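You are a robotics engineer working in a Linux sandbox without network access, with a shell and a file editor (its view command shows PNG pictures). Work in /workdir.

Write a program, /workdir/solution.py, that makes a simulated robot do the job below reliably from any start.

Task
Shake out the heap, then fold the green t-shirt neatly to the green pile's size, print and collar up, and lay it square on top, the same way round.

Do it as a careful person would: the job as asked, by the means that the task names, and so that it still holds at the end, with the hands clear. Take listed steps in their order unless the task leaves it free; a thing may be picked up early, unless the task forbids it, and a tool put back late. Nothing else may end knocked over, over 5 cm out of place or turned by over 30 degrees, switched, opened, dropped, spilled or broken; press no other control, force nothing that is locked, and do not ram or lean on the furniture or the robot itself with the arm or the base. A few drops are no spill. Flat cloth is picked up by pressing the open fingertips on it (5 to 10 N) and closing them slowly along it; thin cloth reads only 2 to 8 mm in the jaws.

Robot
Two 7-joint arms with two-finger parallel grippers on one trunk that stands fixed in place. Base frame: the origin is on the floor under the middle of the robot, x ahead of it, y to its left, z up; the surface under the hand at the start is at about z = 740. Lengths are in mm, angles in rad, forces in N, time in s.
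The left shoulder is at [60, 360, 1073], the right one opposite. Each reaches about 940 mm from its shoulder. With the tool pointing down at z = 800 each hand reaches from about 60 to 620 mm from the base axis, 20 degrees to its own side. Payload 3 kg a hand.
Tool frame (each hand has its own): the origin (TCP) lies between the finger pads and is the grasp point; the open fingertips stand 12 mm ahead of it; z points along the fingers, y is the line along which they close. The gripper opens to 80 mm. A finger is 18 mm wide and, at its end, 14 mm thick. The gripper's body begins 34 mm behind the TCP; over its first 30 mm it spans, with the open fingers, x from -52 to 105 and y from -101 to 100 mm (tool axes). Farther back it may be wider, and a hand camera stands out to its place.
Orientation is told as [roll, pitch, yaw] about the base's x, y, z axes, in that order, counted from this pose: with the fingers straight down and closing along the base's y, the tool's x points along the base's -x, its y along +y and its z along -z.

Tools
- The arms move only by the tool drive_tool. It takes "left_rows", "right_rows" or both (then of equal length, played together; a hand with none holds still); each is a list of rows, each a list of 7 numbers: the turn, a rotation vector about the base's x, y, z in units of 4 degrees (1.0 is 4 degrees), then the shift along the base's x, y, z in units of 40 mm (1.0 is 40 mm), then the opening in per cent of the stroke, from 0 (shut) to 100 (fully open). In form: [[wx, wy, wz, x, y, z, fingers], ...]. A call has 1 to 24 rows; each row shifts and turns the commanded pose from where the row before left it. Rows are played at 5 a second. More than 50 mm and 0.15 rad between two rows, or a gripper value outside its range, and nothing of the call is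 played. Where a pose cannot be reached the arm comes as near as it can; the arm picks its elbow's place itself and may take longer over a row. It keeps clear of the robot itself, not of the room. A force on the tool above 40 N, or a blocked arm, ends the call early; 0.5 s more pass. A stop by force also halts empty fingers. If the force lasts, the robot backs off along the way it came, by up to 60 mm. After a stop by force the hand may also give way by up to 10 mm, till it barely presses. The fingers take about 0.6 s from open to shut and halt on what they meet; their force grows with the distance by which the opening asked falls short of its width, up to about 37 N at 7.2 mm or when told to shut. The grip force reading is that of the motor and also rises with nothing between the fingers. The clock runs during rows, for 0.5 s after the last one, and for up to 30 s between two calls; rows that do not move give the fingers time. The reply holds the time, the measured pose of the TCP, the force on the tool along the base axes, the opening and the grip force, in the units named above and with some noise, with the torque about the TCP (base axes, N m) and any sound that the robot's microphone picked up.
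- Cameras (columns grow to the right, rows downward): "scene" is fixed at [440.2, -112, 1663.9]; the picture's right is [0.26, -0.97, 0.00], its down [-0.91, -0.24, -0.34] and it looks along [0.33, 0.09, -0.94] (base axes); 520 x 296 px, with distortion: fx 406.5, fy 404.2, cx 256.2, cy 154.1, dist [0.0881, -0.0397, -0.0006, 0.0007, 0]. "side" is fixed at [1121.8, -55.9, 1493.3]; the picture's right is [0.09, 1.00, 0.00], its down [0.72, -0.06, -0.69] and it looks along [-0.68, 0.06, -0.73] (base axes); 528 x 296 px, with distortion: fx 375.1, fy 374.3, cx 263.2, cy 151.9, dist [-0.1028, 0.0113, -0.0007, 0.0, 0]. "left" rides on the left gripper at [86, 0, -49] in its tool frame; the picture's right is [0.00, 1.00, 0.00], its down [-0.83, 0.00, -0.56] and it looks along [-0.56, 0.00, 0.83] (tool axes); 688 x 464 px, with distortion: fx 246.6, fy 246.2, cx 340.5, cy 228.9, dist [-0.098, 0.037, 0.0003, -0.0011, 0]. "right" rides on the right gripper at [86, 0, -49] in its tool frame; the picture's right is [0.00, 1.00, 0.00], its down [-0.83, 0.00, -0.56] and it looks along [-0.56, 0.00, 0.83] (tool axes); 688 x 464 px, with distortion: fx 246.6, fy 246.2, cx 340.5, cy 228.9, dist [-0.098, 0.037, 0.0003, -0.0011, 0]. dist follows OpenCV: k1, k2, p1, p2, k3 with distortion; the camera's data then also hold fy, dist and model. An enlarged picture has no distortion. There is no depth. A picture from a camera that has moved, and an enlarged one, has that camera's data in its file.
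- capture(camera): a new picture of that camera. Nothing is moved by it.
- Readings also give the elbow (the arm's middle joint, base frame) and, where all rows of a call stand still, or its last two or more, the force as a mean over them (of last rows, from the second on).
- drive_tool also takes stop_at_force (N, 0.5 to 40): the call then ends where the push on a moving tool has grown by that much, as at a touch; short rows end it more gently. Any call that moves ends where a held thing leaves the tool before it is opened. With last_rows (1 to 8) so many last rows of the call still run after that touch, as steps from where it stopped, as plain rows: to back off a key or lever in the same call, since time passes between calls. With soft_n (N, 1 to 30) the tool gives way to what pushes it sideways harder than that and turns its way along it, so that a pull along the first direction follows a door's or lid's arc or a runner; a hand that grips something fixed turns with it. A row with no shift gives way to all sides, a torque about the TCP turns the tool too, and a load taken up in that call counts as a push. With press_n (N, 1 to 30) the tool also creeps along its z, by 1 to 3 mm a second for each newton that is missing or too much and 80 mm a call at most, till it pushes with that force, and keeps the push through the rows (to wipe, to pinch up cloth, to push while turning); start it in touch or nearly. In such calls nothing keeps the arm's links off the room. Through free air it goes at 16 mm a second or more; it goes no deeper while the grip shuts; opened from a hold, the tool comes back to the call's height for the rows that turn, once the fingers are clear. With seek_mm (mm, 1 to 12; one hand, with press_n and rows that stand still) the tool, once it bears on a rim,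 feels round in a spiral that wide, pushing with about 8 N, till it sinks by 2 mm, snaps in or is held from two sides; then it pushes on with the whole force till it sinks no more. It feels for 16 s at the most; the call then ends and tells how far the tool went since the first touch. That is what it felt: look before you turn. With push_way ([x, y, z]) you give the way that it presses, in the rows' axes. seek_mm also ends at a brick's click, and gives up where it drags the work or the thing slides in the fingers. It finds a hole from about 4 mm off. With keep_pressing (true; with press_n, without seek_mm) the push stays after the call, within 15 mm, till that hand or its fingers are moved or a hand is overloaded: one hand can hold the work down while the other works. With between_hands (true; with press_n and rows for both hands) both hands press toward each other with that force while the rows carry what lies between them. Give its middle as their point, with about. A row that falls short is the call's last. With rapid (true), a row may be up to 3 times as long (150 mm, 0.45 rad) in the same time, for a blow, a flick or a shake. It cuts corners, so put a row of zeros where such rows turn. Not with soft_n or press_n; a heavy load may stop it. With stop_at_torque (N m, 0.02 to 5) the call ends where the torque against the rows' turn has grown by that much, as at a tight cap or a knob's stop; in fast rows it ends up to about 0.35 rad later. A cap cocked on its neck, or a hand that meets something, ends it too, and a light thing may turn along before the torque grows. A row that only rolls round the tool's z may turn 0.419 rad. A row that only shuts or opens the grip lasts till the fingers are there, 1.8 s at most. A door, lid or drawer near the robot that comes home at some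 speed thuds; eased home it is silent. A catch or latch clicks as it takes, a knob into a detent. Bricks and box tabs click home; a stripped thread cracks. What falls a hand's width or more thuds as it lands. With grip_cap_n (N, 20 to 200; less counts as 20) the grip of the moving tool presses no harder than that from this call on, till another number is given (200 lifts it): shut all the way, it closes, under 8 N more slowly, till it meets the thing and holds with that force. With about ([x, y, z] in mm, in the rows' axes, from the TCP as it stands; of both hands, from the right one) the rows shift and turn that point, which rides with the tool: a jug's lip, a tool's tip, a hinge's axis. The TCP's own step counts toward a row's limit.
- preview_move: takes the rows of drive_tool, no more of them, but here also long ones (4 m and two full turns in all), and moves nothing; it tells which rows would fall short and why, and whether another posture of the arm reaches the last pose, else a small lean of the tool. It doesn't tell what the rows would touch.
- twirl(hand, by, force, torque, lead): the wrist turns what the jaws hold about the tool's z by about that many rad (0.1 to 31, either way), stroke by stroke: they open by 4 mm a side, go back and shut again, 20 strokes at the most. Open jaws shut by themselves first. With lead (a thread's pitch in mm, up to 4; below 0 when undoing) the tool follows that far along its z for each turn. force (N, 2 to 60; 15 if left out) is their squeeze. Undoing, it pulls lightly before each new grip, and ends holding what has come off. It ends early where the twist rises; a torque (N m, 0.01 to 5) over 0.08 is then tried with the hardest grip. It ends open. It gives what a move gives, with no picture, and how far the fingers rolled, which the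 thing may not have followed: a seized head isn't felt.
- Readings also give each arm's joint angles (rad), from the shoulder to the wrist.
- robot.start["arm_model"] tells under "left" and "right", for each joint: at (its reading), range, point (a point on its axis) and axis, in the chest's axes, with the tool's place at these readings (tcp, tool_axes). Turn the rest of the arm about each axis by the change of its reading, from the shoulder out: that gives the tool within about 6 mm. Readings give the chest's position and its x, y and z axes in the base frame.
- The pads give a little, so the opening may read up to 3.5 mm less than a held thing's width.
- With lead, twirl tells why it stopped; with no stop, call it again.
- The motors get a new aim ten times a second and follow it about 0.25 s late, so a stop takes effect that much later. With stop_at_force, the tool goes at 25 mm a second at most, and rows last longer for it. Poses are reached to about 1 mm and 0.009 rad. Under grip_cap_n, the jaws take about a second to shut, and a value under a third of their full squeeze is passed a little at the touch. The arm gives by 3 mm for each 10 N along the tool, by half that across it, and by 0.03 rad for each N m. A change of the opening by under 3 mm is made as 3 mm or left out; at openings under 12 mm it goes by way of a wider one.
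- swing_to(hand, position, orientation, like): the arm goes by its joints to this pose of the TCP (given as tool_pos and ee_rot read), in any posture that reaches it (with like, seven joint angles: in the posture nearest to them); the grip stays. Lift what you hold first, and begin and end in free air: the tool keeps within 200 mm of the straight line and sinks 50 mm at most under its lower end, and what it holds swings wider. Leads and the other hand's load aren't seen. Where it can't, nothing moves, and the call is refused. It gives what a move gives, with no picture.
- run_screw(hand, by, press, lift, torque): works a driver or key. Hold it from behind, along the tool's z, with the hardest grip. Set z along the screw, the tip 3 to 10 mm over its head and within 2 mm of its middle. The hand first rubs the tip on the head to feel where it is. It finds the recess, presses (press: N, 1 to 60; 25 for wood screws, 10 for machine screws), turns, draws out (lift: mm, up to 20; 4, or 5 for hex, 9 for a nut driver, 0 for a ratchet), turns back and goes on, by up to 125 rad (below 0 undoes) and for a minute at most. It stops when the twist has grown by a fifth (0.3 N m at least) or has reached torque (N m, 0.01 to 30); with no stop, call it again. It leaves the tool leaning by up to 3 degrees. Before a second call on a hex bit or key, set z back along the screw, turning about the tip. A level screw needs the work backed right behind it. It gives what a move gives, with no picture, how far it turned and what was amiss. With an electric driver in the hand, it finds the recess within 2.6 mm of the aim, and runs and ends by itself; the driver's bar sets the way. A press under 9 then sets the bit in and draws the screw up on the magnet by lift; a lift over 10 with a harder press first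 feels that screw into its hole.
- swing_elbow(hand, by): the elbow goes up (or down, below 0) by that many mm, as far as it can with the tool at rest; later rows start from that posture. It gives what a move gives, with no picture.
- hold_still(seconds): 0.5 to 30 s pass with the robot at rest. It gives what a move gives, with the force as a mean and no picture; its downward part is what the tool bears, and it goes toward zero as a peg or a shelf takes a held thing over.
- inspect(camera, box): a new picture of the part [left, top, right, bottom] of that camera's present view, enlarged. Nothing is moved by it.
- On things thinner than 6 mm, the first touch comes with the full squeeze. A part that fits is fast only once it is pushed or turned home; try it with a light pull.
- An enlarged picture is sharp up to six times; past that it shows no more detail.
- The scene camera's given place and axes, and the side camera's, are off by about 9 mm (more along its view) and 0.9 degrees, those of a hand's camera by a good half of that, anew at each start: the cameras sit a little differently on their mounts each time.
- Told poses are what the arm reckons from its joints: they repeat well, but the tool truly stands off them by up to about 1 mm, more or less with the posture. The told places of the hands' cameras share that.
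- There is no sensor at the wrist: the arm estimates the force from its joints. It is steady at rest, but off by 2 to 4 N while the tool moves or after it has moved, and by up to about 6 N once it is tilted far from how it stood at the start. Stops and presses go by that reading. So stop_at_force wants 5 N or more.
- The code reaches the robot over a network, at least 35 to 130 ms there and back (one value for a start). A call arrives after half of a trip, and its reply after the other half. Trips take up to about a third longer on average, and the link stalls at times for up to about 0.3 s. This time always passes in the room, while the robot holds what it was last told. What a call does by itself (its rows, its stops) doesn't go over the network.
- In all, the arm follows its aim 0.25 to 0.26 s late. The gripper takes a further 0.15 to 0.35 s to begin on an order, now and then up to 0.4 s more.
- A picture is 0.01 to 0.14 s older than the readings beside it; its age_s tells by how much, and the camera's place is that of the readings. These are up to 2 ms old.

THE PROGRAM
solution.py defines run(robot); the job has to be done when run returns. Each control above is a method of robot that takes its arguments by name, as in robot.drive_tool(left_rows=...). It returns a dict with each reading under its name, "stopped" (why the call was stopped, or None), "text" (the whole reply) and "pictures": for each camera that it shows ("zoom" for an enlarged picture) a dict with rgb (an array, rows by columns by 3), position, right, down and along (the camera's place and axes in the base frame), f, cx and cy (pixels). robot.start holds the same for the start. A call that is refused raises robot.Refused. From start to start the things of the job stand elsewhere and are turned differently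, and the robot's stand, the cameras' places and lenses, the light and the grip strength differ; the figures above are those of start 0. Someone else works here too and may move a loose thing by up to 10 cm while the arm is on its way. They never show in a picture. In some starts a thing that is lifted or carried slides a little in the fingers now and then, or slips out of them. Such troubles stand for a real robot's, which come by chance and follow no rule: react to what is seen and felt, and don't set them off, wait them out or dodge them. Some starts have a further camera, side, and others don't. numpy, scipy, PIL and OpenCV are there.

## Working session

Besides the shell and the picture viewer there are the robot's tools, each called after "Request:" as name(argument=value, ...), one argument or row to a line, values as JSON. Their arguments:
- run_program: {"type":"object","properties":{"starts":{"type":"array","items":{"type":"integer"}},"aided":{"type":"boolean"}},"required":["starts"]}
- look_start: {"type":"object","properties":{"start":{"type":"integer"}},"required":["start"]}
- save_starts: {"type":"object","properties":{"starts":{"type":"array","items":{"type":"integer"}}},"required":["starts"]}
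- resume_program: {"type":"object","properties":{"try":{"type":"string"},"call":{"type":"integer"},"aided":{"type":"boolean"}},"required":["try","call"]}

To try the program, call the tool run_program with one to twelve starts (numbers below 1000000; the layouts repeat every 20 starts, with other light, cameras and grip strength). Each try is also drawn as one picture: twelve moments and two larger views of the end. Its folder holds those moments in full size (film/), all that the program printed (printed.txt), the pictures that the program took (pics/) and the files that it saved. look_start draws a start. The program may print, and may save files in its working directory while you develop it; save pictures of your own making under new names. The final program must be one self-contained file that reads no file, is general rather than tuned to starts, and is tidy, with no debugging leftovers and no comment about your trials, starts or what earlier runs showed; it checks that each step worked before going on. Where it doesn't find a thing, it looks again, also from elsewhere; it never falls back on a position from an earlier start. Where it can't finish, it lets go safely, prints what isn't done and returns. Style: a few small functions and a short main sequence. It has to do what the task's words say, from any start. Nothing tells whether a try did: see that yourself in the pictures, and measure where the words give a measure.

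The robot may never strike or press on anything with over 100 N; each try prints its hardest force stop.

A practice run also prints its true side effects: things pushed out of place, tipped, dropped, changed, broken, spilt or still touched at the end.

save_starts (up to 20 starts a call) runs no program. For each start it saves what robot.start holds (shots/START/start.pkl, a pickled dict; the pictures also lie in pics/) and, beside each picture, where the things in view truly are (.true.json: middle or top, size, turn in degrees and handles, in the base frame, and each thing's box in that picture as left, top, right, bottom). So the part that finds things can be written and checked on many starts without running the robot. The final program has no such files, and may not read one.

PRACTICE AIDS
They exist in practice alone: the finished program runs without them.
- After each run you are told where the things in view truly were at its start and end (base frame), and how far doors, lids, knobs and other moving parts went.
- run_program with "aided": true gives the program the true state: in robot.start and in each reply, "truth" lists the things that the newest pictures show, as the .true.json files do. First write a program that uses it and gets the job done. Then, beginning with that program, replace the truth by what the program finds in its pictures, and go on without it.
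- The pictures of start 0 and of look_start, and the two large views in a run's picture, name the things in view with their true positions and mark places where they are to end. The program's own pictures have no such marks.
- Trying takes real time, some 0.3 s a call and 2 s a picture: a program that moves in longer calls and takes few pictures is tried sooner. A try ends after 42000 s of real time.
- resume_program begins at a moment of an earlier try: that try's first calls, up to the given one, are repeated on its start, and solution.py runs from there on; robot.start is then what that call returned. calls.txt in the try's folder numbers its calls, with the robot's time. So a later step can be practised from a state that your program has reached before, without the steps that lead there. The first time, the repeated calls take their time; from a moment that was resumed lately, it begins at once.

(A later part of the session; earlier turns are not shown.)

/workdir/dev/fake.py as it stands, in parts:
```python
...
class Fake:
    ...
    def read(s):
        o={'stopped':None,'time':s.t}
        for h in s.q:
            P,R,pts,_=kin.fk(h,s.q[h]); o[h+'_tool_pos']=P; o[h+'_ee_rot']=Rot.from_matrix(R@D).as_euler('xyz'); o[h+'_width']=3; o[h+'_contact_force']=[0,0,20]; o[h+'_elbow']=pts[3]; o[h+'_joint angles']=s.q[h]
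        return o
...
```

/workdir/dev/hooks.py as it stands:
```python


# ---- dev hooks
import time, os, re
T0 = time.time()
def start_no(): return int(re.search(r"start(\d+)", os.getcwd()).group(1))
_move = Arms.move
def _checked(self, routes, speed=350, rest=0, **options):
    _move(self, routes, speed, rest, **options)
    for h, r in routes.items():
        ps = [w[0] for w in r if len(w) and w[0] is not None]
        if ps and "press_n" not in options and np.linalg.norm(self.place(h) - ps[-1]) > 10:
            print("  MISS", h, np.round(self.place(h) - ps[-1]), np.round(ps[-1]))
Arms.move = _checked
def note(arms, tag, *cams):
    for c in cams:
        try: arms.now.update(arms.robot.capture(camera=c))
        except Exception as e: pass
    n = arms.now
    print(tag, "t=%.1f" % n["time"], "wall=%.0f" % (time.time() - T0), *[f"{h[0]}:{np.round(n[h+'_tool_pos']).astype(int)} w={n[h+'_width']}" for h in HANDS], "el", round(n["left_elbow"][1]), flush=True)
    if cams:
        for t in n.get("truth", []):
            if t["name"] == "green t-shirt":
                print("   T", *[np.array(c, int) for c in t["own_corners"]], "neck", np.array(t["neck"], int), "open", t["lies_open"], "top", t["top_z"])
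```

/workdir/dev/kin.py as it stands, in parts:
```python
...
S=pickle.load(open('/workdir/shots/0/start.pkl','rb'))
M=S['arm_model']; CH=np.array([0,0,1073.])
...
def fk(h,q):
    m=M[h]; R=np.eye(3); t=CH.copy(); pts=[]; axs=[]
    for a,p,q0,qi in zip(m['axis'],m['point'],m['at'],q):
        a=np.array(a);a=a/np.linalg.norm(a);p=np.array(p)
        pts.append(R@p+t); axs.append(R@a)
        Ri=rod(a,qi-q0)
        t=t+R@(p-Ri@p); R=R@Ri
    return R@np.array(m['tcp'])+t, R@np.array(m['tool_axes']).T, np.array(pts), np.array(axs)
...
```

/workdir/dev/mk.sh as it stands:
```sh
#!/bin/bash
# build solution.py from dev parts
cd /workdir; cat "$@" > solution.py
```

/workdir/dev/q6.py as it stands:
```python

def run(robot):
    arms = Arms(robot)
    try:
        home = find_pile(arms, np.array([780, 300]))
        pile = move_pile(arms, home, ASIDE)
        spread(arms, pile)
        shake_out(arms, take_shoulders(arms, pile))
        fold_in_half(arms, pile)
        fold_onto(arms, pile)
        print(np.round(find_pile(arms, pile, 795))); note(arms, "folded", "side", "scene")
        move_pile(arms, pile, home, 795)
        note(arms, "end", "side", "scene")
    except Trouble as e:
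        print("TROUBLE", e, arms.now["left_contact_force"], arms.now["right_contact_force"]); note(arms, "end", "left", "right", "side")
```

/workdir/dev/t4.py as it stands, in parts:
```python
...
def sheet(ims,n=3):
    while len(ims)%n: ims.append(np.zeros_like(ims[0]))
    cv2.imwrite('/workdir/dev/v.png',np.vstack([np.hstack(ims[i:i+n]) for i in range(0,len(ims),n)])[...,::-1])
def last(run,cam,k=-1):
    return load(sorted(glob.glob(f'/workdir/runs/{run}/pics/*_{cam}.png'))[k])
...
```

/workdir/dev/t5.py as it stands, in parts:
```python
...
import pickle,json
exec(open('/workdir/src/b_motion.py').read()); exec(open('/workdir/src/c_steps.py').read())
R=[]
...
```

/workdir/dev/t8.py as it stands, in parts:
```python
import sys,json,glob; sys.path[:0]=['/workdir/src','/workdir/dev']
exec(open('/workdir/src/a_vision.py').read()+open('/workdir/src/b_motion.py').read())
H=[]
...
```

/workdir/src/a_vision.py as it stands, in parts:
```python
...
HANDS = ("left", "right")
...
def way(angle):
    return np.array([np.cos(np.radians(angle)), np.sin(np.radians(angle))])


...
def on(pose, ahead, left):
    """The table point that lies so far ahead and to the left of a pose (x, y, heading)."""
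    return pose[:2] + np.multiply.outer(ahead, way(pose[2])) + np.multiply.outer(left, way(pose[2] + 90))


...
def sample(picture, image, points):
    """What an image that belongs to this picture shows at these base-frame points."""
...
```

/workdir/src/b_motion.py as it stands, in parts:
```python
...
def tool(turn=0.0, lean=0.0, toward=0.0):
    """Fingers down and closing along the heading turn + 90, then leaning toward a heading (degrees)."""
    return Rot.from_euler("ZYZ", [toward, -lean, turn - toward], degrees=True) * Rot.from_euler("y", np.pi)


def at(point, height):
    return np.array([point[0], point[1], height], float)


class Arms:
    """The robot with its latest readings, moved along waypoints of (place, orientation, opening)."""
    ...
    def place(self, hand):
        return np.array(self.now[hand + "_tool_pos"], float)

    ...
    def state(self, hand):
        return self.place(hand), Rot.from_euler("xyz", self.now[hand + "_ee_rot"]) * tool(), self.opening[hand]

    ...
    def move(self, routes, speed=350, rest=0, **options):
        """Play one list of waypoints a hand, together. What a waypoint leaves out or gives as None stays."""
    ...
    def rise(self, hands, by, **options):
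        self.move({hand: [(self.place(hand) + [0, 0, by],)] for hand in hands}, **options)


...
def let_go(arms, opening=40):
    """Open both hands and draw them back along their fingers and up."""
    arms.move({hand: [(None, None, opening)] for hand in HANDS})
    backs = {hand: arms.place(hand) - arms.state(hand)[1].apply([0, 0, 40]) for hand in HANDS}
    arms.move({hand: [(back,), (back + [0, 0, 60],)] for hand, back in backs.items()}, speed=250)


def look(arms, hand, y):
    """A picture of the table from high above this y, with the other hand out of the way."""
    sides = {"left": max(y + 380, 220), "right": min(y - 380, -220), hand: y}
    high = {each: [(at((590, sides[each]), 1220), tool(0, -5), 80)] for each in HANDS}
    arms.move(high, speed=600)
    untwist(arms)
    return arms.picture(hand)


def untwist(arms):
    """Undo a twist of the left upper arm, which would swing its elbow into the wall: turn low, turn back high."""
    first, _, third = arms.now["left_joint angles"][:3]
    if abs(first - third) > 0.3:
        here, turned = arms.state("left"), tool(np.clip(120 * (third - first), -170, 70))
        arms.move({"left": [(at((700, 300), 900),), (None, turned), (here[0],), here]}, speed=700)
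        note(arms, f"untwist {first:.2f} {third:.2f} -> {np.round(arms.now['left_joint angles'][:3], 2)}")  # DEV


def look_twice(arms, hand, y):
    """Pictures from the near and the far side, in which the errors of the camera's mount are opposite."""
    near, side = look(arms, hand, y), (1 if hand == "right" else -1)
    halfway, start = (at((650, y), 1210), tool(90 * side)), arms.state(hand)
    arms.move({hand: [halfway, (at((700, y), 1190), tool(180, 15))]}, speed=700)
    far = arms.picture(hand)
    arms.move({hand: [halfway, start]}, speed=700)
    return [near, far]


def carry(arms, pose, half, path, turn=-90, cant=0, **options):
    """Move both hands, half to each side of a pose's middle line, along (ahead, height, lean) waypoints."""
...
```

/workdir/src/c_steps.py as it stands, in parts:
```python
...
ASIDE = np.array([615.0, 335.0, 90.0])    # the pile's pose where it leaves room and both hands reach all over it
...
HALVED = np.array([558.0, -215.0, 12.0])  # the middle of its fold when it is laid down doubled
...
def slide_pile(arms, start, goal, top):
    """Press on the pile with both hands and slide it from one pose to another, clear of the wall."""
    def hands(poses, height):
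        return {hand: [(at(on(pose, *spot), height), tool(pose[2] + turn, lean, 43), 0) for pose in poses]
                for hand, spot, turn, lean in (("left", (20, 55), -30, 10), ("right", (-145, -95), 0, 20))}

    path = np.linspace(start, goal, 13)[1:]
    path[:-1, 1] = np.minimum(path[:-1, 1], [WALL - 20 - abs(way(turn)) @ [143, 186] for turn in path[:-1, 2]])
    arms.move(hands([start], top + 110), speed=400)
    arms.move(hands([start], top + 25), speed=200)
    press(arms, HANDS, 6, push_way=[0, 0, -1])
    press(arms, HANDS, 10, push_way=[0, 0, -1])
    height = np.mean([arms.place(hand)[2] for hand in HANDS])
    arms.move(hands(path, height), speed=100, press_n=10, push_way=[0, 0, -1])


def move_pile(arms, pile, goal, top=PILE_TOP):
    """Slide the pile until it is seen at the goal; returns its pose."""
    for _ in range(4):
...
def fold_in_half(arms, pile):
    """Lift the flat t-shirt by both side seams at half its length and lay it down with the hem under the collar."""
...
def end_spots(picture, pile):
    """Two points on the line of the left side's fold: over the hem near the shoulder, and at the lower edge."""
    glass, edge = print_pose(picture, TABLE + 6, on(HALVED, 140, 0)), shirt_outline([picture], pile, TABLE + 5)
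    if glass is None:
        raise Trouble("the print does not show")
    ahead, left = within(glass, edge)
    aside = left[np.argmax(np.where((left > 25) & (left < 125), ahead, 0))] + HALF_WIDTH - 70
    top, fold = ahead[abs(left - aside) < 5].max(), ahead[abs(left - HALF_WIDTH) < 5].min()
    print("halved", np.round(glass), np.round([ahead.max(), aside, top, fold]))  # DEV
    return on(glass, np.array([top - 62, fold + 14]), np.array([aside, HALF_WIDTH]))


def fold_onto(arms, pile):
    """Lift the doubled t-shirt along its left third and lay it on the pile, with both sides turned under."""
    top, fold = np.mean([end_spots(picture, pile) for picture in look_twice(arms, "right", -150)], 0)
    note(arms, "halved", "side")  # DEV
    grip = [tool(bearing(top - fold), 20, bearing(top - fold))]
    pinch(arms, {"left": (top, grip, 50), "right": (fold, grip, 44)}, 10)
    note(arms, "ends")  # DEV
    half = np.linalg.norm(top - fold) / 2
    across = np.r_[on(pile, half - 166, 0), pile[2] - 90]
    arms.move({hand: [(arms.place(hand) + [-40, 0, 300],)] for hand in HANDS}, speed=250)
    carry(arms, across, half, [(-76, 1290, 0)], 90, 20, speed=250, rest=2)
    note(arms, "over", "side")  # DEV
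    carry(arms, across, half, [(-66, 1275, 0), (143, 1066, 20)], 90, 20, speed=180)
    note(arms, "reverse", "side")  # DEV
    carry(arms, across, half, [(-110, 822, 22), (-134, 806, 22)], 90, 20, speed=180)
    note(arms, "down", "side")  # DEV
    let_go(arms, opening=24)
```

```bash
cd /workdir/dev; cat > z.py <<'E'
# zoomed rectified crops: z.py run:cam:idx:z:x:y ...  (centre x,y; 520 mm square, 1 mm/px)
import sys
from t4 import *
ims=[]
for a in sys.argv[1:]:
    a=a.split(':'); p=last(a[0],a[1],int(a[2]))
    if len(a)>3:
        z,x,y=map(float,a[3:6]); g=np.stack(np.mgrid[x+240:x-240:-1,y+240:y-240:-1],-1)
        im=np.uint8(np.clip(1.25*sample(p,p['rgb'],np.dstack([g,np.full(g.shape[:2],z)])),0,255)).copy()
        if len(a)>6:
            q=on(np.array([x,y,float(a[6])]),np.array([186,186,-186,-186]),np.array([143,-143,-143,143]))
            cv2.polylines(im,[np.int32(np.c_[y+240-q[:,1],x+240-q[:,0]])],True,(255,0,0),1)
    else:
        im=np.zeros((480,480,3),np.uint8); r=cv2.resize(p['rgb'],(480,int(480*p['rgb'].shape[0]/p['rgb'].shape[1]))); im[:len(r)]=r
    cv2.putText(im,':'.join(a[:3]),(5,474),0,0.45,(255,0,0),1); ims.append(im)
sheet(ims,min(4,len(ims)))
E
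python3 z.py 034_start0:left:-1:795:628:339:87 034_start11:left:-1:795:622:334:89 034_start4:left:-1:795:623:333:88 034_start5:left:-1:795:623:335:88 034_start0:side:-1:790:628:339 034_start11:side:-1:790:622:334 034_start4:side:-1:790:622:334 034_start5:side:-1:790:622:334
```

```text
(no output)
```

View /workdir/dev/v.png

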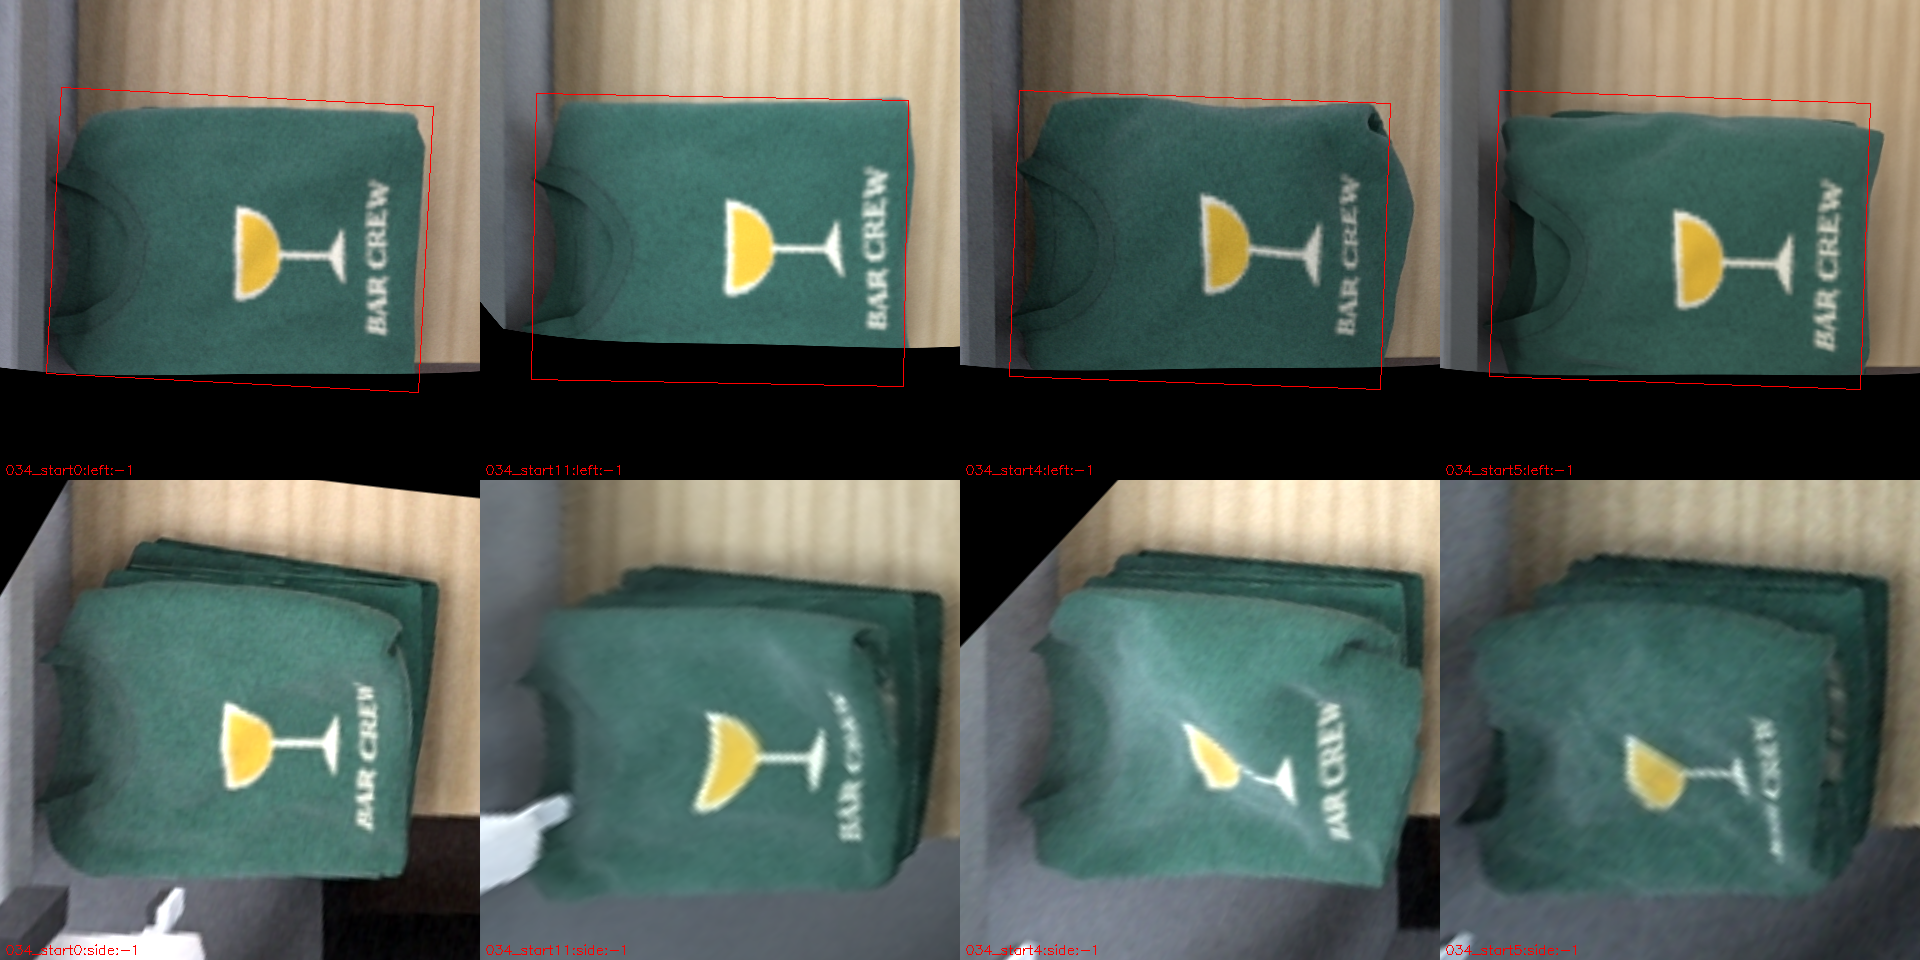

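```bash
cd /workdir/dev; ls ../runs/034_start0/film; python3 - <<'E'
import cv2,glob,numpy as np
ims=[]
for k in (0,11,4,5):
    f=sorted(glob.glob(f'/workdir/runs/034_start{k}/pics/*_right.png'))[-1]
    im=cv2.imread(f); ims.append(cv2.resize(im[60:300,440:688],None,fx=2,fy=2,interpolation=cv2.INTER_CUBIC))
a=np.hstack(ims)
b=np.hstack([cv2.resize(cv2.imread(sorted(glob.glob(f'/workdir/runs/034_start{k}/pics/*_side.png'))[-1])[60:296,230:474],(496,480),interpolation=cv2.INTER_CUBIC) for k in (0,11,4,5)])
cv2.imwrite('v.png',np.vstack([a,b]))
E
grep -h "^tip\|^hang" ../runs/034_start*/printed.txt | cut -c1-40 | tr '\n' '|'
```

```text
00_0s.png
01_11s.png
02_34s.png
03_49s.png
04_60s.png
05_73s.png
06_96s.png
07_109s.png
08_123s.png
09_142s.png
10_172s.png
11_188s.png
tip [756. -99.] -128 t=41.6 wall=43 l:[ |hang 764.0 t=54.6 wall=282 l:[620 249 96|tip [608. -68.] -90 t=60.3 wall=377 l:[ |tip [ 618. -326.] 53 t=45.7 wall=50 l:[ |hang 765.0 t=57.0 wall=227 l:[620 248 96|tip [668. -56.] -68 t=62.7 wall=316 l:[ |tip [ 616. -322.] 53 t=44.9 wall=49 l:[ |hang 756.0 t=57.4 wall=248 l:[620 248 96|tip [620.  -7.] -74 t=63.1 wall=344 l:[ |tip [ 762. -104.] -128 t=43.1 wall=46 l:|hang 773.0 t=54.2 wall=235 l:[620 249 96|tip [710. -74.] -112 t=59.8 wall=318 l:[|
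```

View /workdir/dev/v.png

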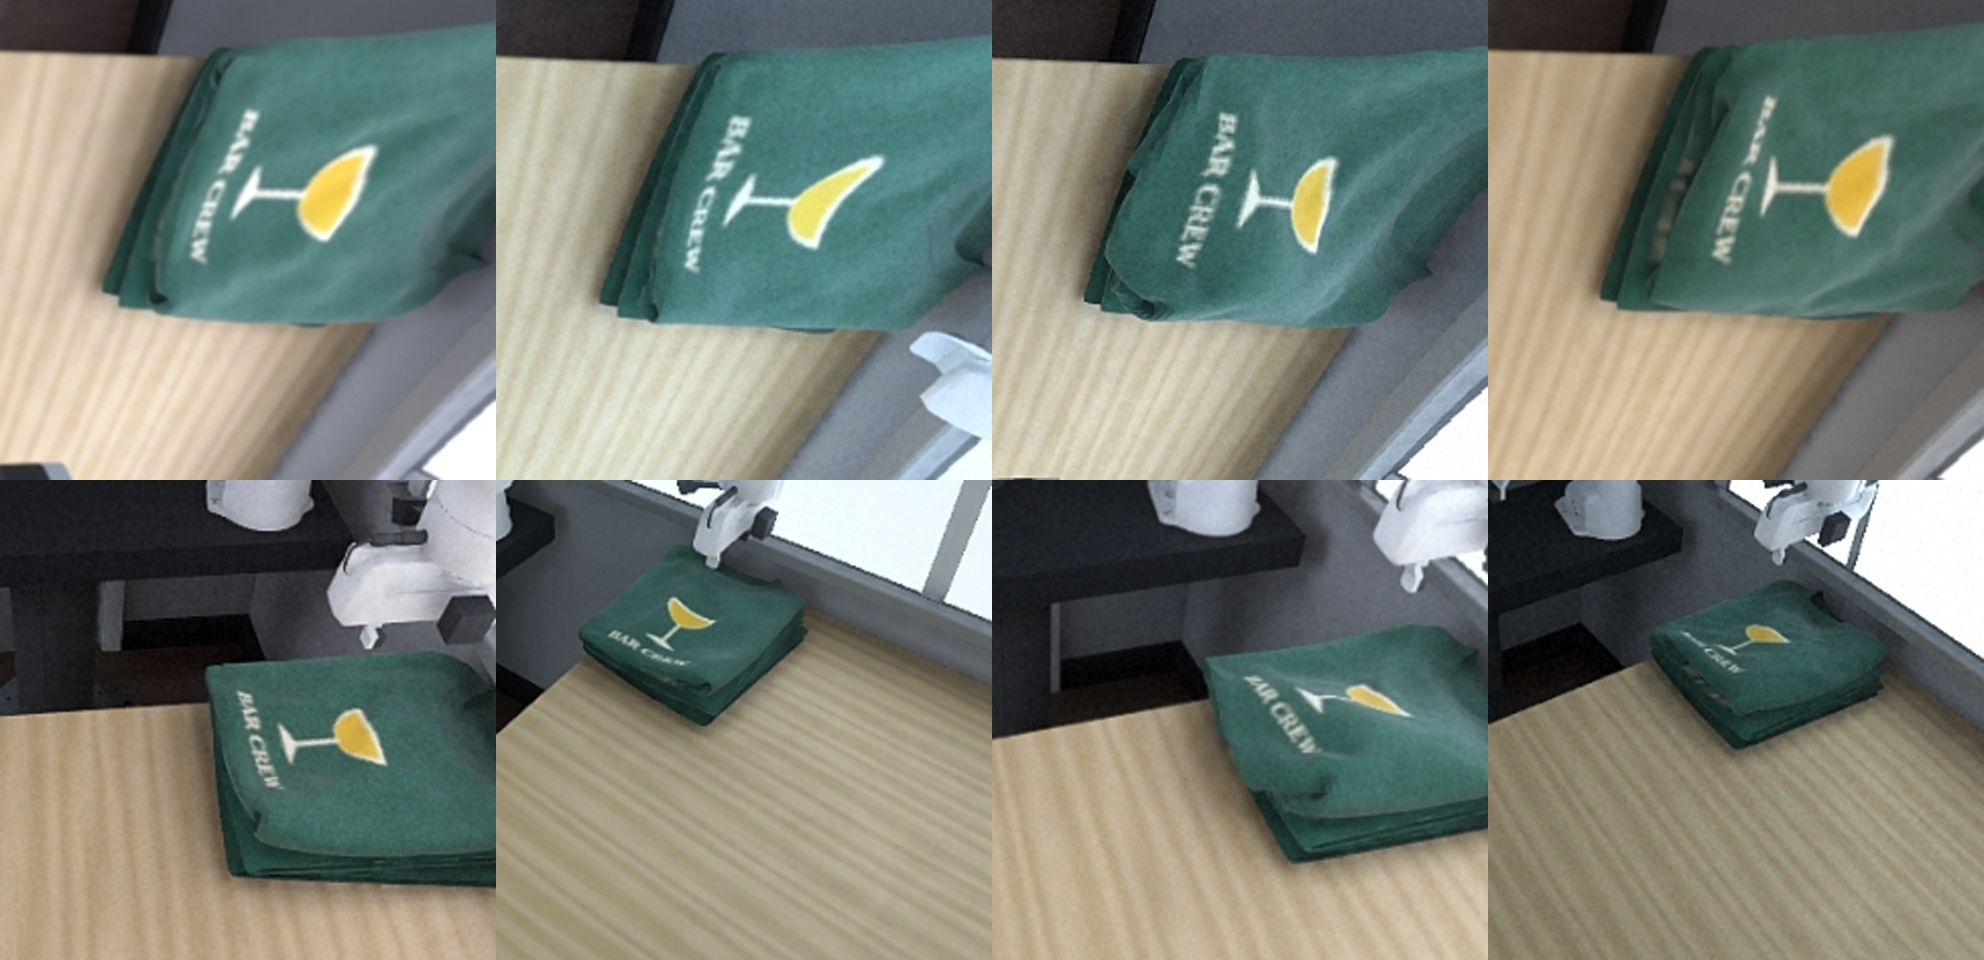

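```bash
cd /workdir; python3 - <<'E'
p='/workdir/src/b_motion.py'; s=open(p).read()
a=s.index("def untwist("); b=s.index("def look_twice")
s=s[:a]+'''def set_twist(arms, goal=0.0):
    """Set the twist of the left upper arm, which keeps its elbow off the wall: turn the hand low, turn back high."""
    for _ in range(4):
        first, _, third = arms.now["left_joint angles"][:3]
        if abs(goal - first + third) < 0.3:
            return
        here, turned = arms.state("left"), tool(np.clip(120 * (goal - first + third) - 40, -190, 50))
        arms.move({"left": [(at((660, 60), 1150), tool(-40)), (at((660, 60), 900),), (None, turned),
                            (at((590, 150), 1220),), here]}, speed=700)
        note(arms, f"twist {first - third:.2f} -> {np.round(arms.now['left_joint angles'][:3], 2)}")  # DEV


'''+s[b:]
s=s.replace("    untwist(arms)\n","    set_twist(arms)\n")
open(p,'w').write(s)
p='/workdir/src/c_steps.py'; s=open(p).read()
s=s.replace('''    arms.move(hands([start], top + 110), speed=400)''','''    set_twist(arms, max(0, start[2] - goal[2]) / 90)
    arms.move(hands([start], top + 110), speed=400)''')
s=s.replace("np.array([top - 62, fold + 14])","fold + np.array([250, 20])").replace("half - 166","half - 160")
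open(p,'w').write(s)
E
bash dev/mk.sh src/a_vision.py src/b_motion.py src/c_steps.py dev/hooks.py dev/q6.py
cat > dev/t9.py <<'E'
from fake import *
import solution as S, traceback
from solution import *
worst=[0]
def mn(h,P,R,q,n=25):
    q=q.copy(); lo,hi=np.array(kin.M[h]['range']).T
    for _ in range(6):
        p,r,pts,ax=kin.fk(h,q)
        J=np.vstack([np.cross(ax,p-pts).T/1000,ax.T])
        e=np.r_[(P-p)/1000,Rot.from_matrix(R@r.T).as_rotvec()]
        q=np.clip(q+J.T@np.linalg.solve(J@J.T+2e-4*np.eye(6),e),lo,hi)
    p,r,pts,ax=kin.fk(h,q)
    if h=='left': worst[0]=max(worst[0],pts[3][1])
    return q,max(0,np.linalg.norm(P-p)-5),0,pts
kin.ik=mn
def tw(a): q=a.now['left_joint angles']; return round(q[0]-q[2],2)
def note(a,tag,*c):
    print(f"{tag}: el<={worst[0]:.0f} tw={tw(a)}",end=' | '); worst[0]=0
S.note=note
if __name__=='__main__':
  for t in (-1.2,-0.7,0.7,1.4):
    f=Fake(); a=Arms(f); a.move({'left':[(at((590,300),1220),tool(0,-5))]}); f.q['left'][0]+=t/2; f.q['left'][2]-=t/2; a.now=f.read(); look(a,'left',300); print()
  for home in ([836,265,7],[841,276,-17],[820,330,11],[784,341,-7],[738,303,17]):
    home=np.array(home,float); a=Arms(Fake()); look_twice(a,'left',300)
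    slide_pile(a,home,ASIDE,777); note(a,'slid'); a.rise(HANDS,90); look_twice(a,'left',300)
    if home[0]==836:
        S.seam_spots=lambda *k: np.array([[610,90],[610,-344.]]); S.end_spots=lambda *k: on(HALVED,np.array([242,12.]),136)
        fold_in_half(a,ASIDE); fold_onto(a,ASIDE); look_twice(a,'left',300)
    slide_pile(a,ASIDE,home,795); note(a,'back'); a.rise(HANDS,90); look_twice(a,'left',300); note(a,'end'); print('\n')
E
cd dev; python3 t9.py | sed 's/ -> \[[^]]*\]//g'
```

```text
twist -1.17: el<=352 tw=-0.7 | twist -0.70: el<=351 tw=-0.24 | 
twist -0.67: el<=352 tw=-0.24 | 
twist 0.73: el<=355 tw=0.06 | 
   short left (244, 0, (np.float64(590.0), np.float64(300.0), np.float64(1220.0))) [ 2.86  0.04 -2.86  1.12  0.21  2.36 -3.65]
  MISS left [-141.   12.  205.] [ 590.  300. 1220.]
twist 1.43: el<=358 tw=5.72 |    short left (30, 0, (np.float64(660.0), np.float64(60.0), np.float64(1128.0))) [ 1.98 -0.66 -1.07  1.11 -0.34  2.41 -3.  ]
twist 5.72: el<=492 tw=3.06 | twist 3.06: el<=485 tw=2.51 | twist 2.51: el<=396 tw=1.08 | 
slid: el<=352 tw=0.83 |    short left (526, 0, (np.float64(590.0), np.float64(300.0), np.float64(1220.0))) [ 2.18  0.76 -2.62  1.04  0.88  2.65 -3.65]
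  MISS left [-391. -214.  289.] [ 590.  300. 1220.]
twist 1.26: el<=375 tw=4.8 |    short left (1006, 0, (np.float64(199.0), np.float64(86.0), np.float64(1509.0))) [-2.86 -1.73  2.86  0.1   2.86 -0.58 -3.65]
  MISS left [ 632.  171. -770.] [ 199.   86. 1509.]
twist 4.80: el<=604 tw=-5.72 |    short left (698, 0, (np.float64(600.0), np.float64(138.0), np.float64(1176.0))) [-2.86 -1.73  2.86  0.1   2.86 -0.58 -3.65]
twist -5.72: el<=306 tw=-5.72 |    short left (1087, 0, (np.float64(655.0), np.float64(66.0), np.float64(923.0))) [ 0.66  1.38 -0.91  1.37 -0.89 -0.33  0.59]
twist -5.72: el<=383 tw=1.57 | twist -0.54: el<=454 tw=-0.24 | seams: el<=343 tw=-0.11 | doubled: el<=319 tw=0.05 | twist -0.68: el<=341 tw=-0.28 | halved: el<=0 tw=-0.28 | ends: el<=338 tw=0.35 | over: el<=364 tw=0.19 | reverse: el<=363 tw=0.21 | down: el<=356 tw=2.06 |    short left (21, 0, (np.float64(660.0), np.float64(60.0), np.float64(1073.0))) [ 2.57 -1.64 -0.59  1.56 -1.57  2.6  -3.65]
twist 5.62: el<=529 tw=3.16 |    short left (688, 0, (np.float64(660.0), np.float64(60.0), np.float64(900.0))) [ 2.86 -1.73 -2.86  0.1  -2.86 -0.58  2.08]
  MISS left [ 243.  164. -481.] [ 589.  300. 1220.]
twist 3.16: el<=574 tw=5.72 |    short left (586, 0, (np.float64(660.0), np.float64(60.0), np.float64(1136.0))) [ 2.86 -1.73 -2.86  0.1  -2.86 -0.58  2.08]
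twist 5.72: el<=421 tw=5.72 |    short left (586, 0, (np.float64(660.0), np.float64(60.0), np.float64(1136.0))) [ 2.86 -1.73 -2.86  0.1  -2.86 -0.58  2.08]
twist 5.72: el<=421 tw=5.72 |    short left (521, 0, (np.float64(656.0), np.float64(300.0), np.float64(1208.0))) [ 2.86 -1.73 -2.86  0.1  -2.86 -0.58  1.24]
  MISS left [ 131.  163. -451.] [ 700.  300. 1190.]
   short left (459, 0, (np.float64(673.0), np.float64(320.0), np.float64(1151.0))) [ 2.86 -1.73 -2.86  0.1  -2.86 -0.58  2.08]
   short left (586, 0, (np.float64(660.0), np.float64(60.0), np.float64(1136.0))) [ 2.86 -1.73 -2.86  0.1  -2.86 -0.58  2.08]
twist 5.72: el<=421 tw=5.72 |    short left (586, 0, (np.float64(660.0), np.float64(60.0), np.float64(1135.0))) [ 2.86 -1.73 -2.86  0.1  -2.86 -0.58  2.08]
twist 5.72: el<=421 tw=5.72 |    short left (586, 0, (np.float64(660.0), np.float64(60.0), np.float64(1135.0))) [ 2.86 -1.73 -2.86  0.1  -2.86 -0.58  2.08]
twist 5.72: el<=421 tw=5.72 |    short left (586, 0, (np.float64(660.0), np.float64(60.0), np.float64(1135.0))) [ 2.86 -1.73 -2.86  0.1  -2.86 -0.58  2.08]
twist 5.72: el<=421 tw=5.72 |    short left (331, 0, (np.float64(560.0), np.float64(355.0), np.float64(905.0))) [ 2.86 -1.73 -2.86  0.1  -2.86 -0.58  2.08]
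  MISS left [ 271.  108. -166.] [560. 355. 905.]
   short left (298, 0, (np.float64(560.0), np.float64(355.0), np.float64(820.0))) [ 2.86 -1.73 -2.86  0.1  -2.86 -0.58  2.08]
  MISS left [271. 108. -81.] [560. 355. 820.]
   short left (265, 0, (np.float64(590.0), np.float64(349.0), np.float64(778.0))) [ 2.86 -1.73 -2.86  0.1  -2.86 -0.58  2.08]
   short left (1255, 0, (np.float64(1065.0), np.float64(444.0), np.float64(741.0))) [-1.12  1.73  1.29  3.04  2.86  0.06 -1.43]
back: el<=666 tw=-2.4 |    short left (13, 0, (np.float64(64.0), np.float64(44.0), np.float64(1098.0))) [-1.09  1.58  2.07  3.04  2.86  0.12 -0.76]
   short left (417, 0, (np.float64(460.0), np.float64(235.0), np.float64(1200.0))) [-2.21  0.14  2.36  1.76 -0.12  1.57  0.16]
  MISS left [-20.  20.   7.] [ 590.  300. 1220.]
twist -4.56: el<=611 tw=-3.48 | twist -3.48: el<=428 tw=-1.54 | twist -1.54: el<=363 tw=-1.14 | twist -1.14: el<=347 tw=-0.68 | end: el<=360 tw=-0.62 | 

slid: el<=352 tw=0.89 |    short left (185, 0, (np.float64(590.0), np.float64(300.0), np.float64(1220.0))) [ 2.86 -0.07 -2.86  1.13  0.11  2.33 -3.65]
  MISS left [-97.  43. 157.] [ 590.  300. 1220.]
twist 1.44: el<=378 tw=5.72 |    short left (31, 0, (np.float64(660.0), np.float64(60.0), np.float64(1127.0))) [ 2.06 -0.68 -1.25  1.1  -0.41  2.42 -3.05]
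twist 5.72: el<=491 tw=3.31 |    short left (10, 0, (np.float64(660.0), np.float64(60.0), np.float64(1127.0))) [ 2.06 -0.69 -1.24  1.1  -0.42  2.43 -3.05]
twist 3.31: el<=492 tw=3.3 |    short left (10, 0, (np.float64(660.0), np.float64(60.0), np.float64(1127.0))) [ 2.06 -0.69 -1.24  1.1  -0.42  2.43 -3.05]
twist 3.30: el<=492 tw=3.3 |    short left (11, 0, (np.float64(660.0), np.float64(60.0), np.float64(1127.0))) [ 2.06 -0.69 -1.24  1.1  -0.42  2.43 -3.05]
twist 3.34: el<=492 tw=3.3 |    short left (10, 0, (np.float64(660.0), np.float64(60.0), np.float64(1127.0))) [ 2.06 -0.69 -1.24  1.1  -0.42  2.43 -3.05]
twist 3.30: el<=492 tw=3.3 |    short left (10, 0, (np.float64(660.0), np.float64(60.0), np.float64(1127.0))) [ 2.06 -0.69 -1.24  1.1  -0.42  2.43 -3.05]
twist 3.30: el<=492 tw=3.3 |    short left (10, 0, (np.float64(660.0), np.float64(60.0), np.float64(1127.0))) [ 2.06 -0.69 -1.24  1.1  -0.42  2.43 -3.05]
twist 3.30: el<=492 tw=3.3 | back: el<=660 tw=4.55 |    short left (922, 0, (np.float64(660.0), np.float64(60.0), np.float64(900.0))) [ 2.86 -1.73 -2.86  0.1  -2.86 -0.58  2.08]
  MISS left [ 243.  164. -481.] [ 589.  299. 1220.]
twist 3.16: el<=617 tw=5.72 |    short left (586, 0, (np.float64(660.0), np.float64(60.0), np.float64(1136.0))) [ 2.86 -1.73 -2.86  0.1  -2.86 -0.58  2.08]
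twist 5.72: el<=421 tw=5.72 |    short left (586, 0, (np.float64(660.0), np.float64(60.0), np.float64(1136.0))) [ 2.86 -1.73 -2.86  0.1  -2.86 -0.58  2.08]
twist 5.72: el<=421 tw=5.72 |    short left (586, 0, (np.float64(660.0), np.float64(60.0), np.float64(1136.0))) [ 2.86 -1.73 -2.86  0.1  -2.86 -0.58  2.08]
twist 5.72: el<=421 tw=5.72 |    short left (521, 0, (np.float64(656.0), np.float64(300.0), np.float64(1208.0))) [ 2.86 -1.73 -2.86  0.1  -2.86 -0.58  1.24]
  MISS left [ 131.  163. -451.] [ 700.  300. 1190.]
   short left (459, 0, (np.float64(673.0), np.float64(320.0), np.float64(1151.0))) [ 2.86 -1.73 -2.86  0.1  -2.86 -0.58  2.08]
end: el<=421 tw=5.72 | 

slid: el<=362 tw=0.86 |    short left (489, 0, (np.float64(590.0), np.float64(300.0), np.float64(1220.0))) [ 2.73  0.48 -2.86  1.08  0.62  2.51 -3.65]
  MISS left [-356.  -88.  330.] [ 590.  300. 1220.]
twist 1.36: el<=377 tw=5.6 |    short left (1003, 0, (np.float64(234.0), np.float64(212.0), np.float64(1550.0))) [-2.86 -1.73  2.86  0.1   2.86 -0.58 -3.65]
  MISS left [ 598.   45. -811.] [ 234.  212. 1550.]
twist 5.60: el<=389 tw=-5.72 |    short left (698, 0, (np.float64(600.0), np.float64(138.0), np.float64(1176.0))) [-2.86 -1.73  2.86  0.1   2.86 -0.58 -3.65]
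twist -5.72: el<=306 tw=-5.72 |    short left (1087, 0, (np.float64(655.0), np.float64(66.0), np.float64(923.0))) [ 0.66  1.38 -0.91  1.37 -0.89 -0.33  0.59]
twist -5.72: el<=383 tw=1.57 | twist 0.15: el<=454 tw=0.62 | back: el<=404 tw=-0.49 | twist -0.83: el<=404 tw=-0.33 | twist -0.33: el<=351 tw=-0.19 | end: el<=354 tw=-0.16 | 

slid: el<=368 tw=0.94 |    short left (255, 0, (np.float64(590.0), np.float64(300.0), np.float64(1220.0))) [ 2.86 -0.91 -2.44  1.17 -0.66  2.18 -3.65]
  MISS left [  39.   45. -253.] [ 590.  300. 1220.]
twist 1.57: el<=389 tw=5.31 |    short left (1034, 0, (np.float64(660.0), np.float64(60.0), np.float64(991.0))) [-2.86 -1.73  2.86  0.1   2.86 -0.58 -3.65]
  MISS left [ 203.  -88. -228.] [629. 345. 967.]
twist 5.31: el<=543 tw=-5.72 |    short left (698, 0, (np.float64(600.0), np.float64(138.0), np.float64(1176.0))) [-2.86 -1.73  2.86  0.1   2.86 -0.58 -3.65]
twist -5.72: el<=306 tw=-5.72 |    short left (1087, 0, (np.float64(655.0), np.float64(66.0), np.float64(923.0))) [ 0.66  1.38 -0.91  1.37 -0.89 -0.33  0.59]
twist -5.72: el<=383 tw=1.57 | twist 0.15: el<=454 tw=0.62 | twist 0.62: el<=331 tw=0.46 | twist 0.46: el<=327 tw=0.66 | twist 0.66: el<=332 tw=0.46 | back: el<=426 tw=-0.7 | twist -1.06: el<=424 tw=-0.58 | twist -0.58: el<=351 tw=-0.23 | end: el<=355 tw=-0.2 | 

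slid: el<=353 tw=0.82 |    short left (520, 0, (np.float64(590.0), np.float64(300.0), np.float64(1220.0))) [ 2.11  0.8  -2.57  1.03  0.91  2.67 -3.65]
  MISS left [-383. -236.  272.] [ 590.  300. 1220.]
twist 1.24: el<=374 tw=4.67 |    short left (1051, 0, (np.float64(207.0), np.float64(64.0), np.float64(1492.0))) [ 2.86 -1.73 -2.86  0.1  -2.86 -0.58  2.08]
  MISS left [ 624.  399. -753.] [ 207.   64. 1492.]
twist 4.67: el<=642 tw=5.72 |    short left (586, 0, (np.float64(660.0), np.float64(60.0), np.float64(1136.0))) [ 2.86 -1.73 -2.86  0.1  -2.86 -0.58  2.08]
twist 5.72: el<=421 tw=5.72 |    short left (586, 0, (np.float64(660.0), np.float64(60.0), np.float64(1136.0))) [ 2.86 -1.73 -2.86  0.1  -2.86 -0.58  2.08]
twist 5.72: el<=421 tw=5.72 |    short left (521, 0, (np.float64(656.0), np.float64(300.0), np.float64(1208.0))) [ 2.86 -1.73 -2.86  0.1  -2.86 -0.58  1.24]
  MISS left [ 131.  163. -451.] [ 700.  300. 1190.]
   short left (459, 0, (np.float64(673.0), np.float64(320.0), np.float64(1151.0))) [ 2.86 -1.73 -2.86  0.1  -2.86 -0.58  2.08]
   short left (586, 0, (np.float64(660.0), np.float64(60.0), np.float64(1136.0))) [ 2.86 -1.73 -2.86  0.1  -2.86 -0.58  2.08]
twist 5.72: el<=421 tw=5.72 |    short left (586, 0, (np.float64(660.0), np.float64(60.0), np.float64(1135.0))) [ 2.86 -1.73 -2.86  0.1  -2.86 -0.58  2.08]
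twist 5.72: el<=421 tw=5.72 |    short left (586, 0, (np.float64(660.0), np.float64(60.0), np.float64(1135.0))) [ 2.86 -1.73 -2.86  0.1  -2.86 -0.58  2.08]
twist 5.72: el<=421 tw=5.72 |    short left (586, 0, (np.float64(660.0), np.float64(60.0), np.float64(1135.0))) [ 2.86 -1.73 -2.86  0.1  -2.86 -0.58  2.08]
twist 5.72: el<=421 tw=5.72 |    short left (331, 0, (np.float64(560.0), np.float64(355.0), np.float64(905.0))) [ 2.86 -1.73 -2.86  0.1  -2.86 -0.58  2.08]
  MISS left [ 271.  108. -166.] [560. 355. 905.]
   short left (298, 0, (np.float64(560.0), np.float64(355.0), np.float64(820.0))) [ 2.86 -1.73 -2.86  0.1  -2.86 -0.58  2.08]
  MISS left [271. 108. -81.] [560. 355. 820.]
   short left (267, 0, (np.float64(586.0), np.float64(352.0), np.float64(778.0))) [ 2.86 -1.73 -2.86  0.1  -2.86 -0.58  2.08]
   short left (436, 0, (np.float64(922.0), np.float64(457.0), np.float64(741.0))) [ 2.86 -1.73 -2.47  0.1  -0.03  2.11 -1.98]
back: el<=532 tw=5.34 |    short left (46, 0, (np.float64(691.0), np.float64(380.0), np.float64(855.0))) [ 2.86 -1.69 -2.43  0.1  -0.02  2.31 -1.9 ]
  MISS left [-26. -10. -42.] [691. 380. 855.]
   short left (1383, 0, (np.float64(590.0), np.float64(300.0), np.float64(1220.0))) [-0.28 -1.73 -2.86  0.1  -2.86 -0.58  0.97]
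  MISS left [-1302.   -41.  -481.] [ 590.  300. 1220.]
   short left (1363, 0, (np.float64(-515.0), np.float64(230.0), np.float64(798.0))) [ 2.86 -1.73 -2.86  0.1  -2.86 -0.58  2.08]
   short left (1033, 0, (np.float64(-139.0), np.float64(544.0), np.float64(381.0))) [ 2.86 -1.73 -2.86  0.1  -2.86 -0.58  2.08]
  MISS left [1543.  205.   -0.] [-712.  259.  739.]
twist 2.59: el<=431 tw=5.72 |    short left (586, 0, (np.float64(660.0), np.float64(60.0), np.float64(1136.0))) [ 2.86 -1.73 -2.86  0.1  -2.86 -0.58  2.08]
twist 5.72: el<=421 tw=5.72 |    short left (586, 0, (np.float64(660.0), np.float64(60.0), np.float64(1136.0))) [ 2.86 -1.73 -2.86  0.1  -2.86 -0.58  2.08]
twist 5.72: el<=421 tw=5.72 |    short left (586, 0, (np.float64(660.0), np.float64(60.0), np.float64(1136.0))) [ 2.86 -1.73 -2.86  0.1  -2.86 -0.58  2.08]
twist 5.72: el<=421 tw=5.72 |    short left (521, 0, (np.float64(656.0), np.float64(300.0), np.float64(1208.0))) [ 2.86 -1.73 -2.86  0.1  -2.86 -0.58  1.24]
  MISS left [ 131.  163. -451.] [ 700.  300. 1190.]
   short left (459, 0, (np.float64(673.0), np.float64(320.0), np.float64(1151.0))) [ 2.86 -1.73 -2.86  0.1  -2.86 -0.58  2.08]
end: el<=421 tw=5.72 | 
```

```bash
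cd /workdir; python3 - <<'E'
p='/workdir/src/b_motion.py'; s=open(p).read()
a=s.index("def set_twist("); b=s.index("def look_twice")
s=s[:a]+'''def swivel(arms, old, new, y=280):
    """Turn the left hand with the arm stretched out, which twists the upper arm the same way."""
    arms.move({"left": [(at((620, y), 1000), tool(old)), (at((760, y), 920), tool(old, 5)), (None, tool(new, 5))]},
              speed=600)


def untwist(arms):
    """Undo a twist of the left upper arm, which would swing its elbow into the wall later on."""
    for _ in range(3):
        (first, _, third), here = arms.now["left_joint angles"][:3], arms.state("left")
        if abs(first - third) < 0.35:
            return
        swivel(arms, -50, np.clip(100 * (third - first), -110, 100) - 50, y=120)
        arms.move({"left": [(here[0],), here]}, speed=700)
        note(arms, f"twist {first - third:.2f}")  # DEV


'''+s[b:]
s=s.replace("    set_twist(arms)\n","    untwist(arms)\n")
open(p,'w').write(s)
p='/workdir/src/c_steps.py'; s=open(p).read()
s=s.replace('''    set_twist(arms, max(0, start[2] - goal[2]) / 90)
''','''    if start[2] > 30:
        swivel(arms, -30, start[2] - 30)
''')
s=s.replace('''    arms.move(hands(path, height), speed=100, press_n=10, push_way=[0, 0, -1])
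''','''    arms.move(hands(path, height), speed=100, press_n=10, push_way=[0, 0, -1])
    arms.rise(HANDS, 90)
    if goal[2] > 30:
        swivel(arms, goal[2] - 30, -30)
''')
open(p,'w').write(s)
s=open('dev/t9.py').read()
s=s.replace("a.rise(HANDS,90); ","")
open('dev/t9.py','w').write(s)
E
bash dev/mk.sh src/a_vision.py src/b_motion.py src/c_steps.py dev/hooks.py dev/q6.py; cd dev; python3 t9.py | sed 's/ -> \[[^]]*\]//g' | cut -c1-420 | head -24
```

```text
twist -1.17: el<=355 tw=-0.61 | twist -0.61: el<=350 tw=-0.37 | twist -0.37: el<=350 tw=-0.31 | 
twist -0.67: el<=352 tw=-0.39 | twist -0.39: el<=350 tw=-0.32 | 
twist 0.73: el<=355 tw=-0.06 | 
twist 1.43: el<=365 tw=0.39 | twist 0.39: el<=352 tw=-0.13 | 
slid: el<=352 tw=0.43 | twist 0.66: el<=354 tw=-0.06 | seams: el<=353 tw=0.03 | doubled: el<=314 tw=0.19 | twist -0.41: el<=341 tw=-0.29 | halved: el<=0 tw=-0.29 | ends: el<=338 tw=0.34 | over: el<=364 tw=0.18 | reverse: el<=363 tw=0.2 | down: el<=356 tw=2.06 |    short left (35, 0, (np.float64(760.0), np.float64(120.0), np.float64(920.0))) [ 2.79 -1.03 -2.11  1.38 -0.96  1.17 -2.01]
twist 5.62: el<=479 tw=2.33 | twist 2.33: el<=386 tw=1.2 | twist 1.20: el<=359 tw=0.13 | back: el<=352 tw=0.05 | end: el<=352 tw=0.09 | 

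slid: el<=352 tw=0.54 | twist 0.81: el<=356 tw=-0.03 | back: el<=358 tw=-0.15 | end: el<=355 tw=-0.18 | 

slid: el<=362 tw=0.49 | twist 0.74: el<=355 tw=-0.05 | back: el<=374 tw=-0.14 | end: el<=371 tw=-0.14 | 

slid: el<=368 tw=0.61 | twist 0.91: el<=356 tw=-0.01 | back: el<=383 tw=-0.24 | end: el<=378 tw=-0.18 | 

slid: el<=353 tw=0.42 | twist 0.64: el<=354 tw=-0.07 | back: el<=363 tw=-0.08 | end: el<=361 tw=-0.1 | 
```

```bash
cd /workdir; python3 - <<'E'
p='/workdir/src/c_steps.py'; s=open(p).read()
s=s.replace('''    let_go(arms, opening=24)
''','''    let_go(arms, opening=24)
    arms.move({hand: [(arms.place(hand) + [220, -40, 150],)] for hand in HANDS})
    note(arms, "off")  # DEV
''')
open(p,'w').write(s)
E
bash dev/mk.sh src/a_vision.py src/b_motion.py src/c_steps.py dev/hooks.py dev/q6.py; cd dev; python3 t9.py | sed 's/ -> \[[^]]*\]//g' | cut -c1-520 | sed -n 5,6p; tail -12 ../runs/034_start0/calls.txt | tr '\n' ';'; grep -n "^down" ../runs/034_start0/printed.txt
```

```text
slid: el<=352 tw=0.43 | twist 0.66: el<=354 tw=-0.06 | seams: el<=353 tw=0.03 | doubled: el<=314 tw=0.19 | twist -0.41: el<=341 tw=-0.29 | halved: el<=0 tw=-0.29 | ends: el<=338 tw=0.34 | over: el<=364 tw=0.18 | reverse: el<=363 tw=0.2 | down: el<=356 tw=2.06 | off: el<=265 tw=2.51 | twist 3.11: el<=510 tw=2.59 | twist 2.59: el<=392 tw=1.34 | twist 1.34: el<=363 tw=0.3 | back: el<=353 tw=0.15 | end: el<=353 tw=0.26 | 

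95 169.4 s capture;96 172.0 s drive_tool;97 172.1 s capture;98 175.2 s drive_tool;99 175.3 s capture;100 180.9 s drive_tool;101 182.3 s drive_tool;102 184.9 s drive_tool;103 187.2 s drive_tool;104 187.3 s capture;105 187.4 s capture;106 187.5 s capture;33:down t=175.2 wall=1510 l:[497 439 807] w=4.3 r:[489 180 807] w=7.0 el 246
```

```bash
cd /workdir/dev; cat > t10.py <<'E'
from t9 import *
for lean,cant in ((22,20),(12,20),(5,20),(0,20),(-10,20),(12,12),(5,12)):
    a=Arms(Fake()); look(a,'right',-150)
    g=tool(12,20,12); p=on(HALVED,np.array([242,12.]),136)
    a.move({'left':[(at(p[0],760),g)],'right':[(at(p[1],760),g)]}); a.rise(HANDS,300)
    across=np.r_[on(ASIDE,115-160,0),0]; print(lean,cant,end=': ')
    carry(a,across,115,[(-76,1290,0)],90,20); carry(a,across,115,[(-66,1275,0),(143,1066,20)],90,20); note(a,'rev')
    carry(a,across,115,[(-110,822,lean),(-134,806,lean)],90,cant); note(a,'down'); print(np.round(a.now['left_joint angles'],1),end='')
    let_go(a); a.move({'left':[(at((590,300),1220),tool(0,-5))],'right':[(at((590,-200),1220),tool(0,-5))]}); note(a,'look'); print()
E
python3 t10.py | cut -c1-300
```

```text
22 20: rev: el<=377 tw=0.58 | down: el<=343 tw=2.07 | [ 1.1  0.6 -1.   2.8 -0.2 -0.3  2.1]look: el<=349 tw=5.62 | 
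12 20: rev: el<=377 tw=0.58 | down: el<=345 tw=1.98 | [ 1.   0.5 -1.   2.7 -0.4 -0.   2.1]look: el<=348 tw=5.53 | 
5 20: rev: el<=377 tw=0.58 | down: el<=345 tw=1.57 | [ 0.8  0.3 -0.8  2.7 -0.6  0.2  2.1]look: el<=475 tw=3.04 | 
0 20: rev: el<=377 tw=0.58 | down: el<=344 tw=0.98 | [ 0.5  0.3 -0.5  2.6 -0.7  0.4  2.1]look: el<=398 tw=1.43 | 
-10 20: rev: el<=377 tw=0.58 | down: el<=342 tw=0.63 | [ 0.3  0.3 -0.3  2.5 -0.5  0.6  2. ]look: el<=372 tw=0.82 | 
12 12: rev: el<=377 tw=0.58 | down: el<=352 tw=1.39 | [ 0.6  0.3 -0.8  2.7 -0.6 -0.1  2.1]look: el<=490 tw=3.05 | 
5 12: rev: el<=377 tw=0.58 | down: el<=351 tw=0.71 | [ 0.3  0.3 -0.4  2.7 -0.6  0.2  2.1]look: el<=394 tw=1.14 | 
```

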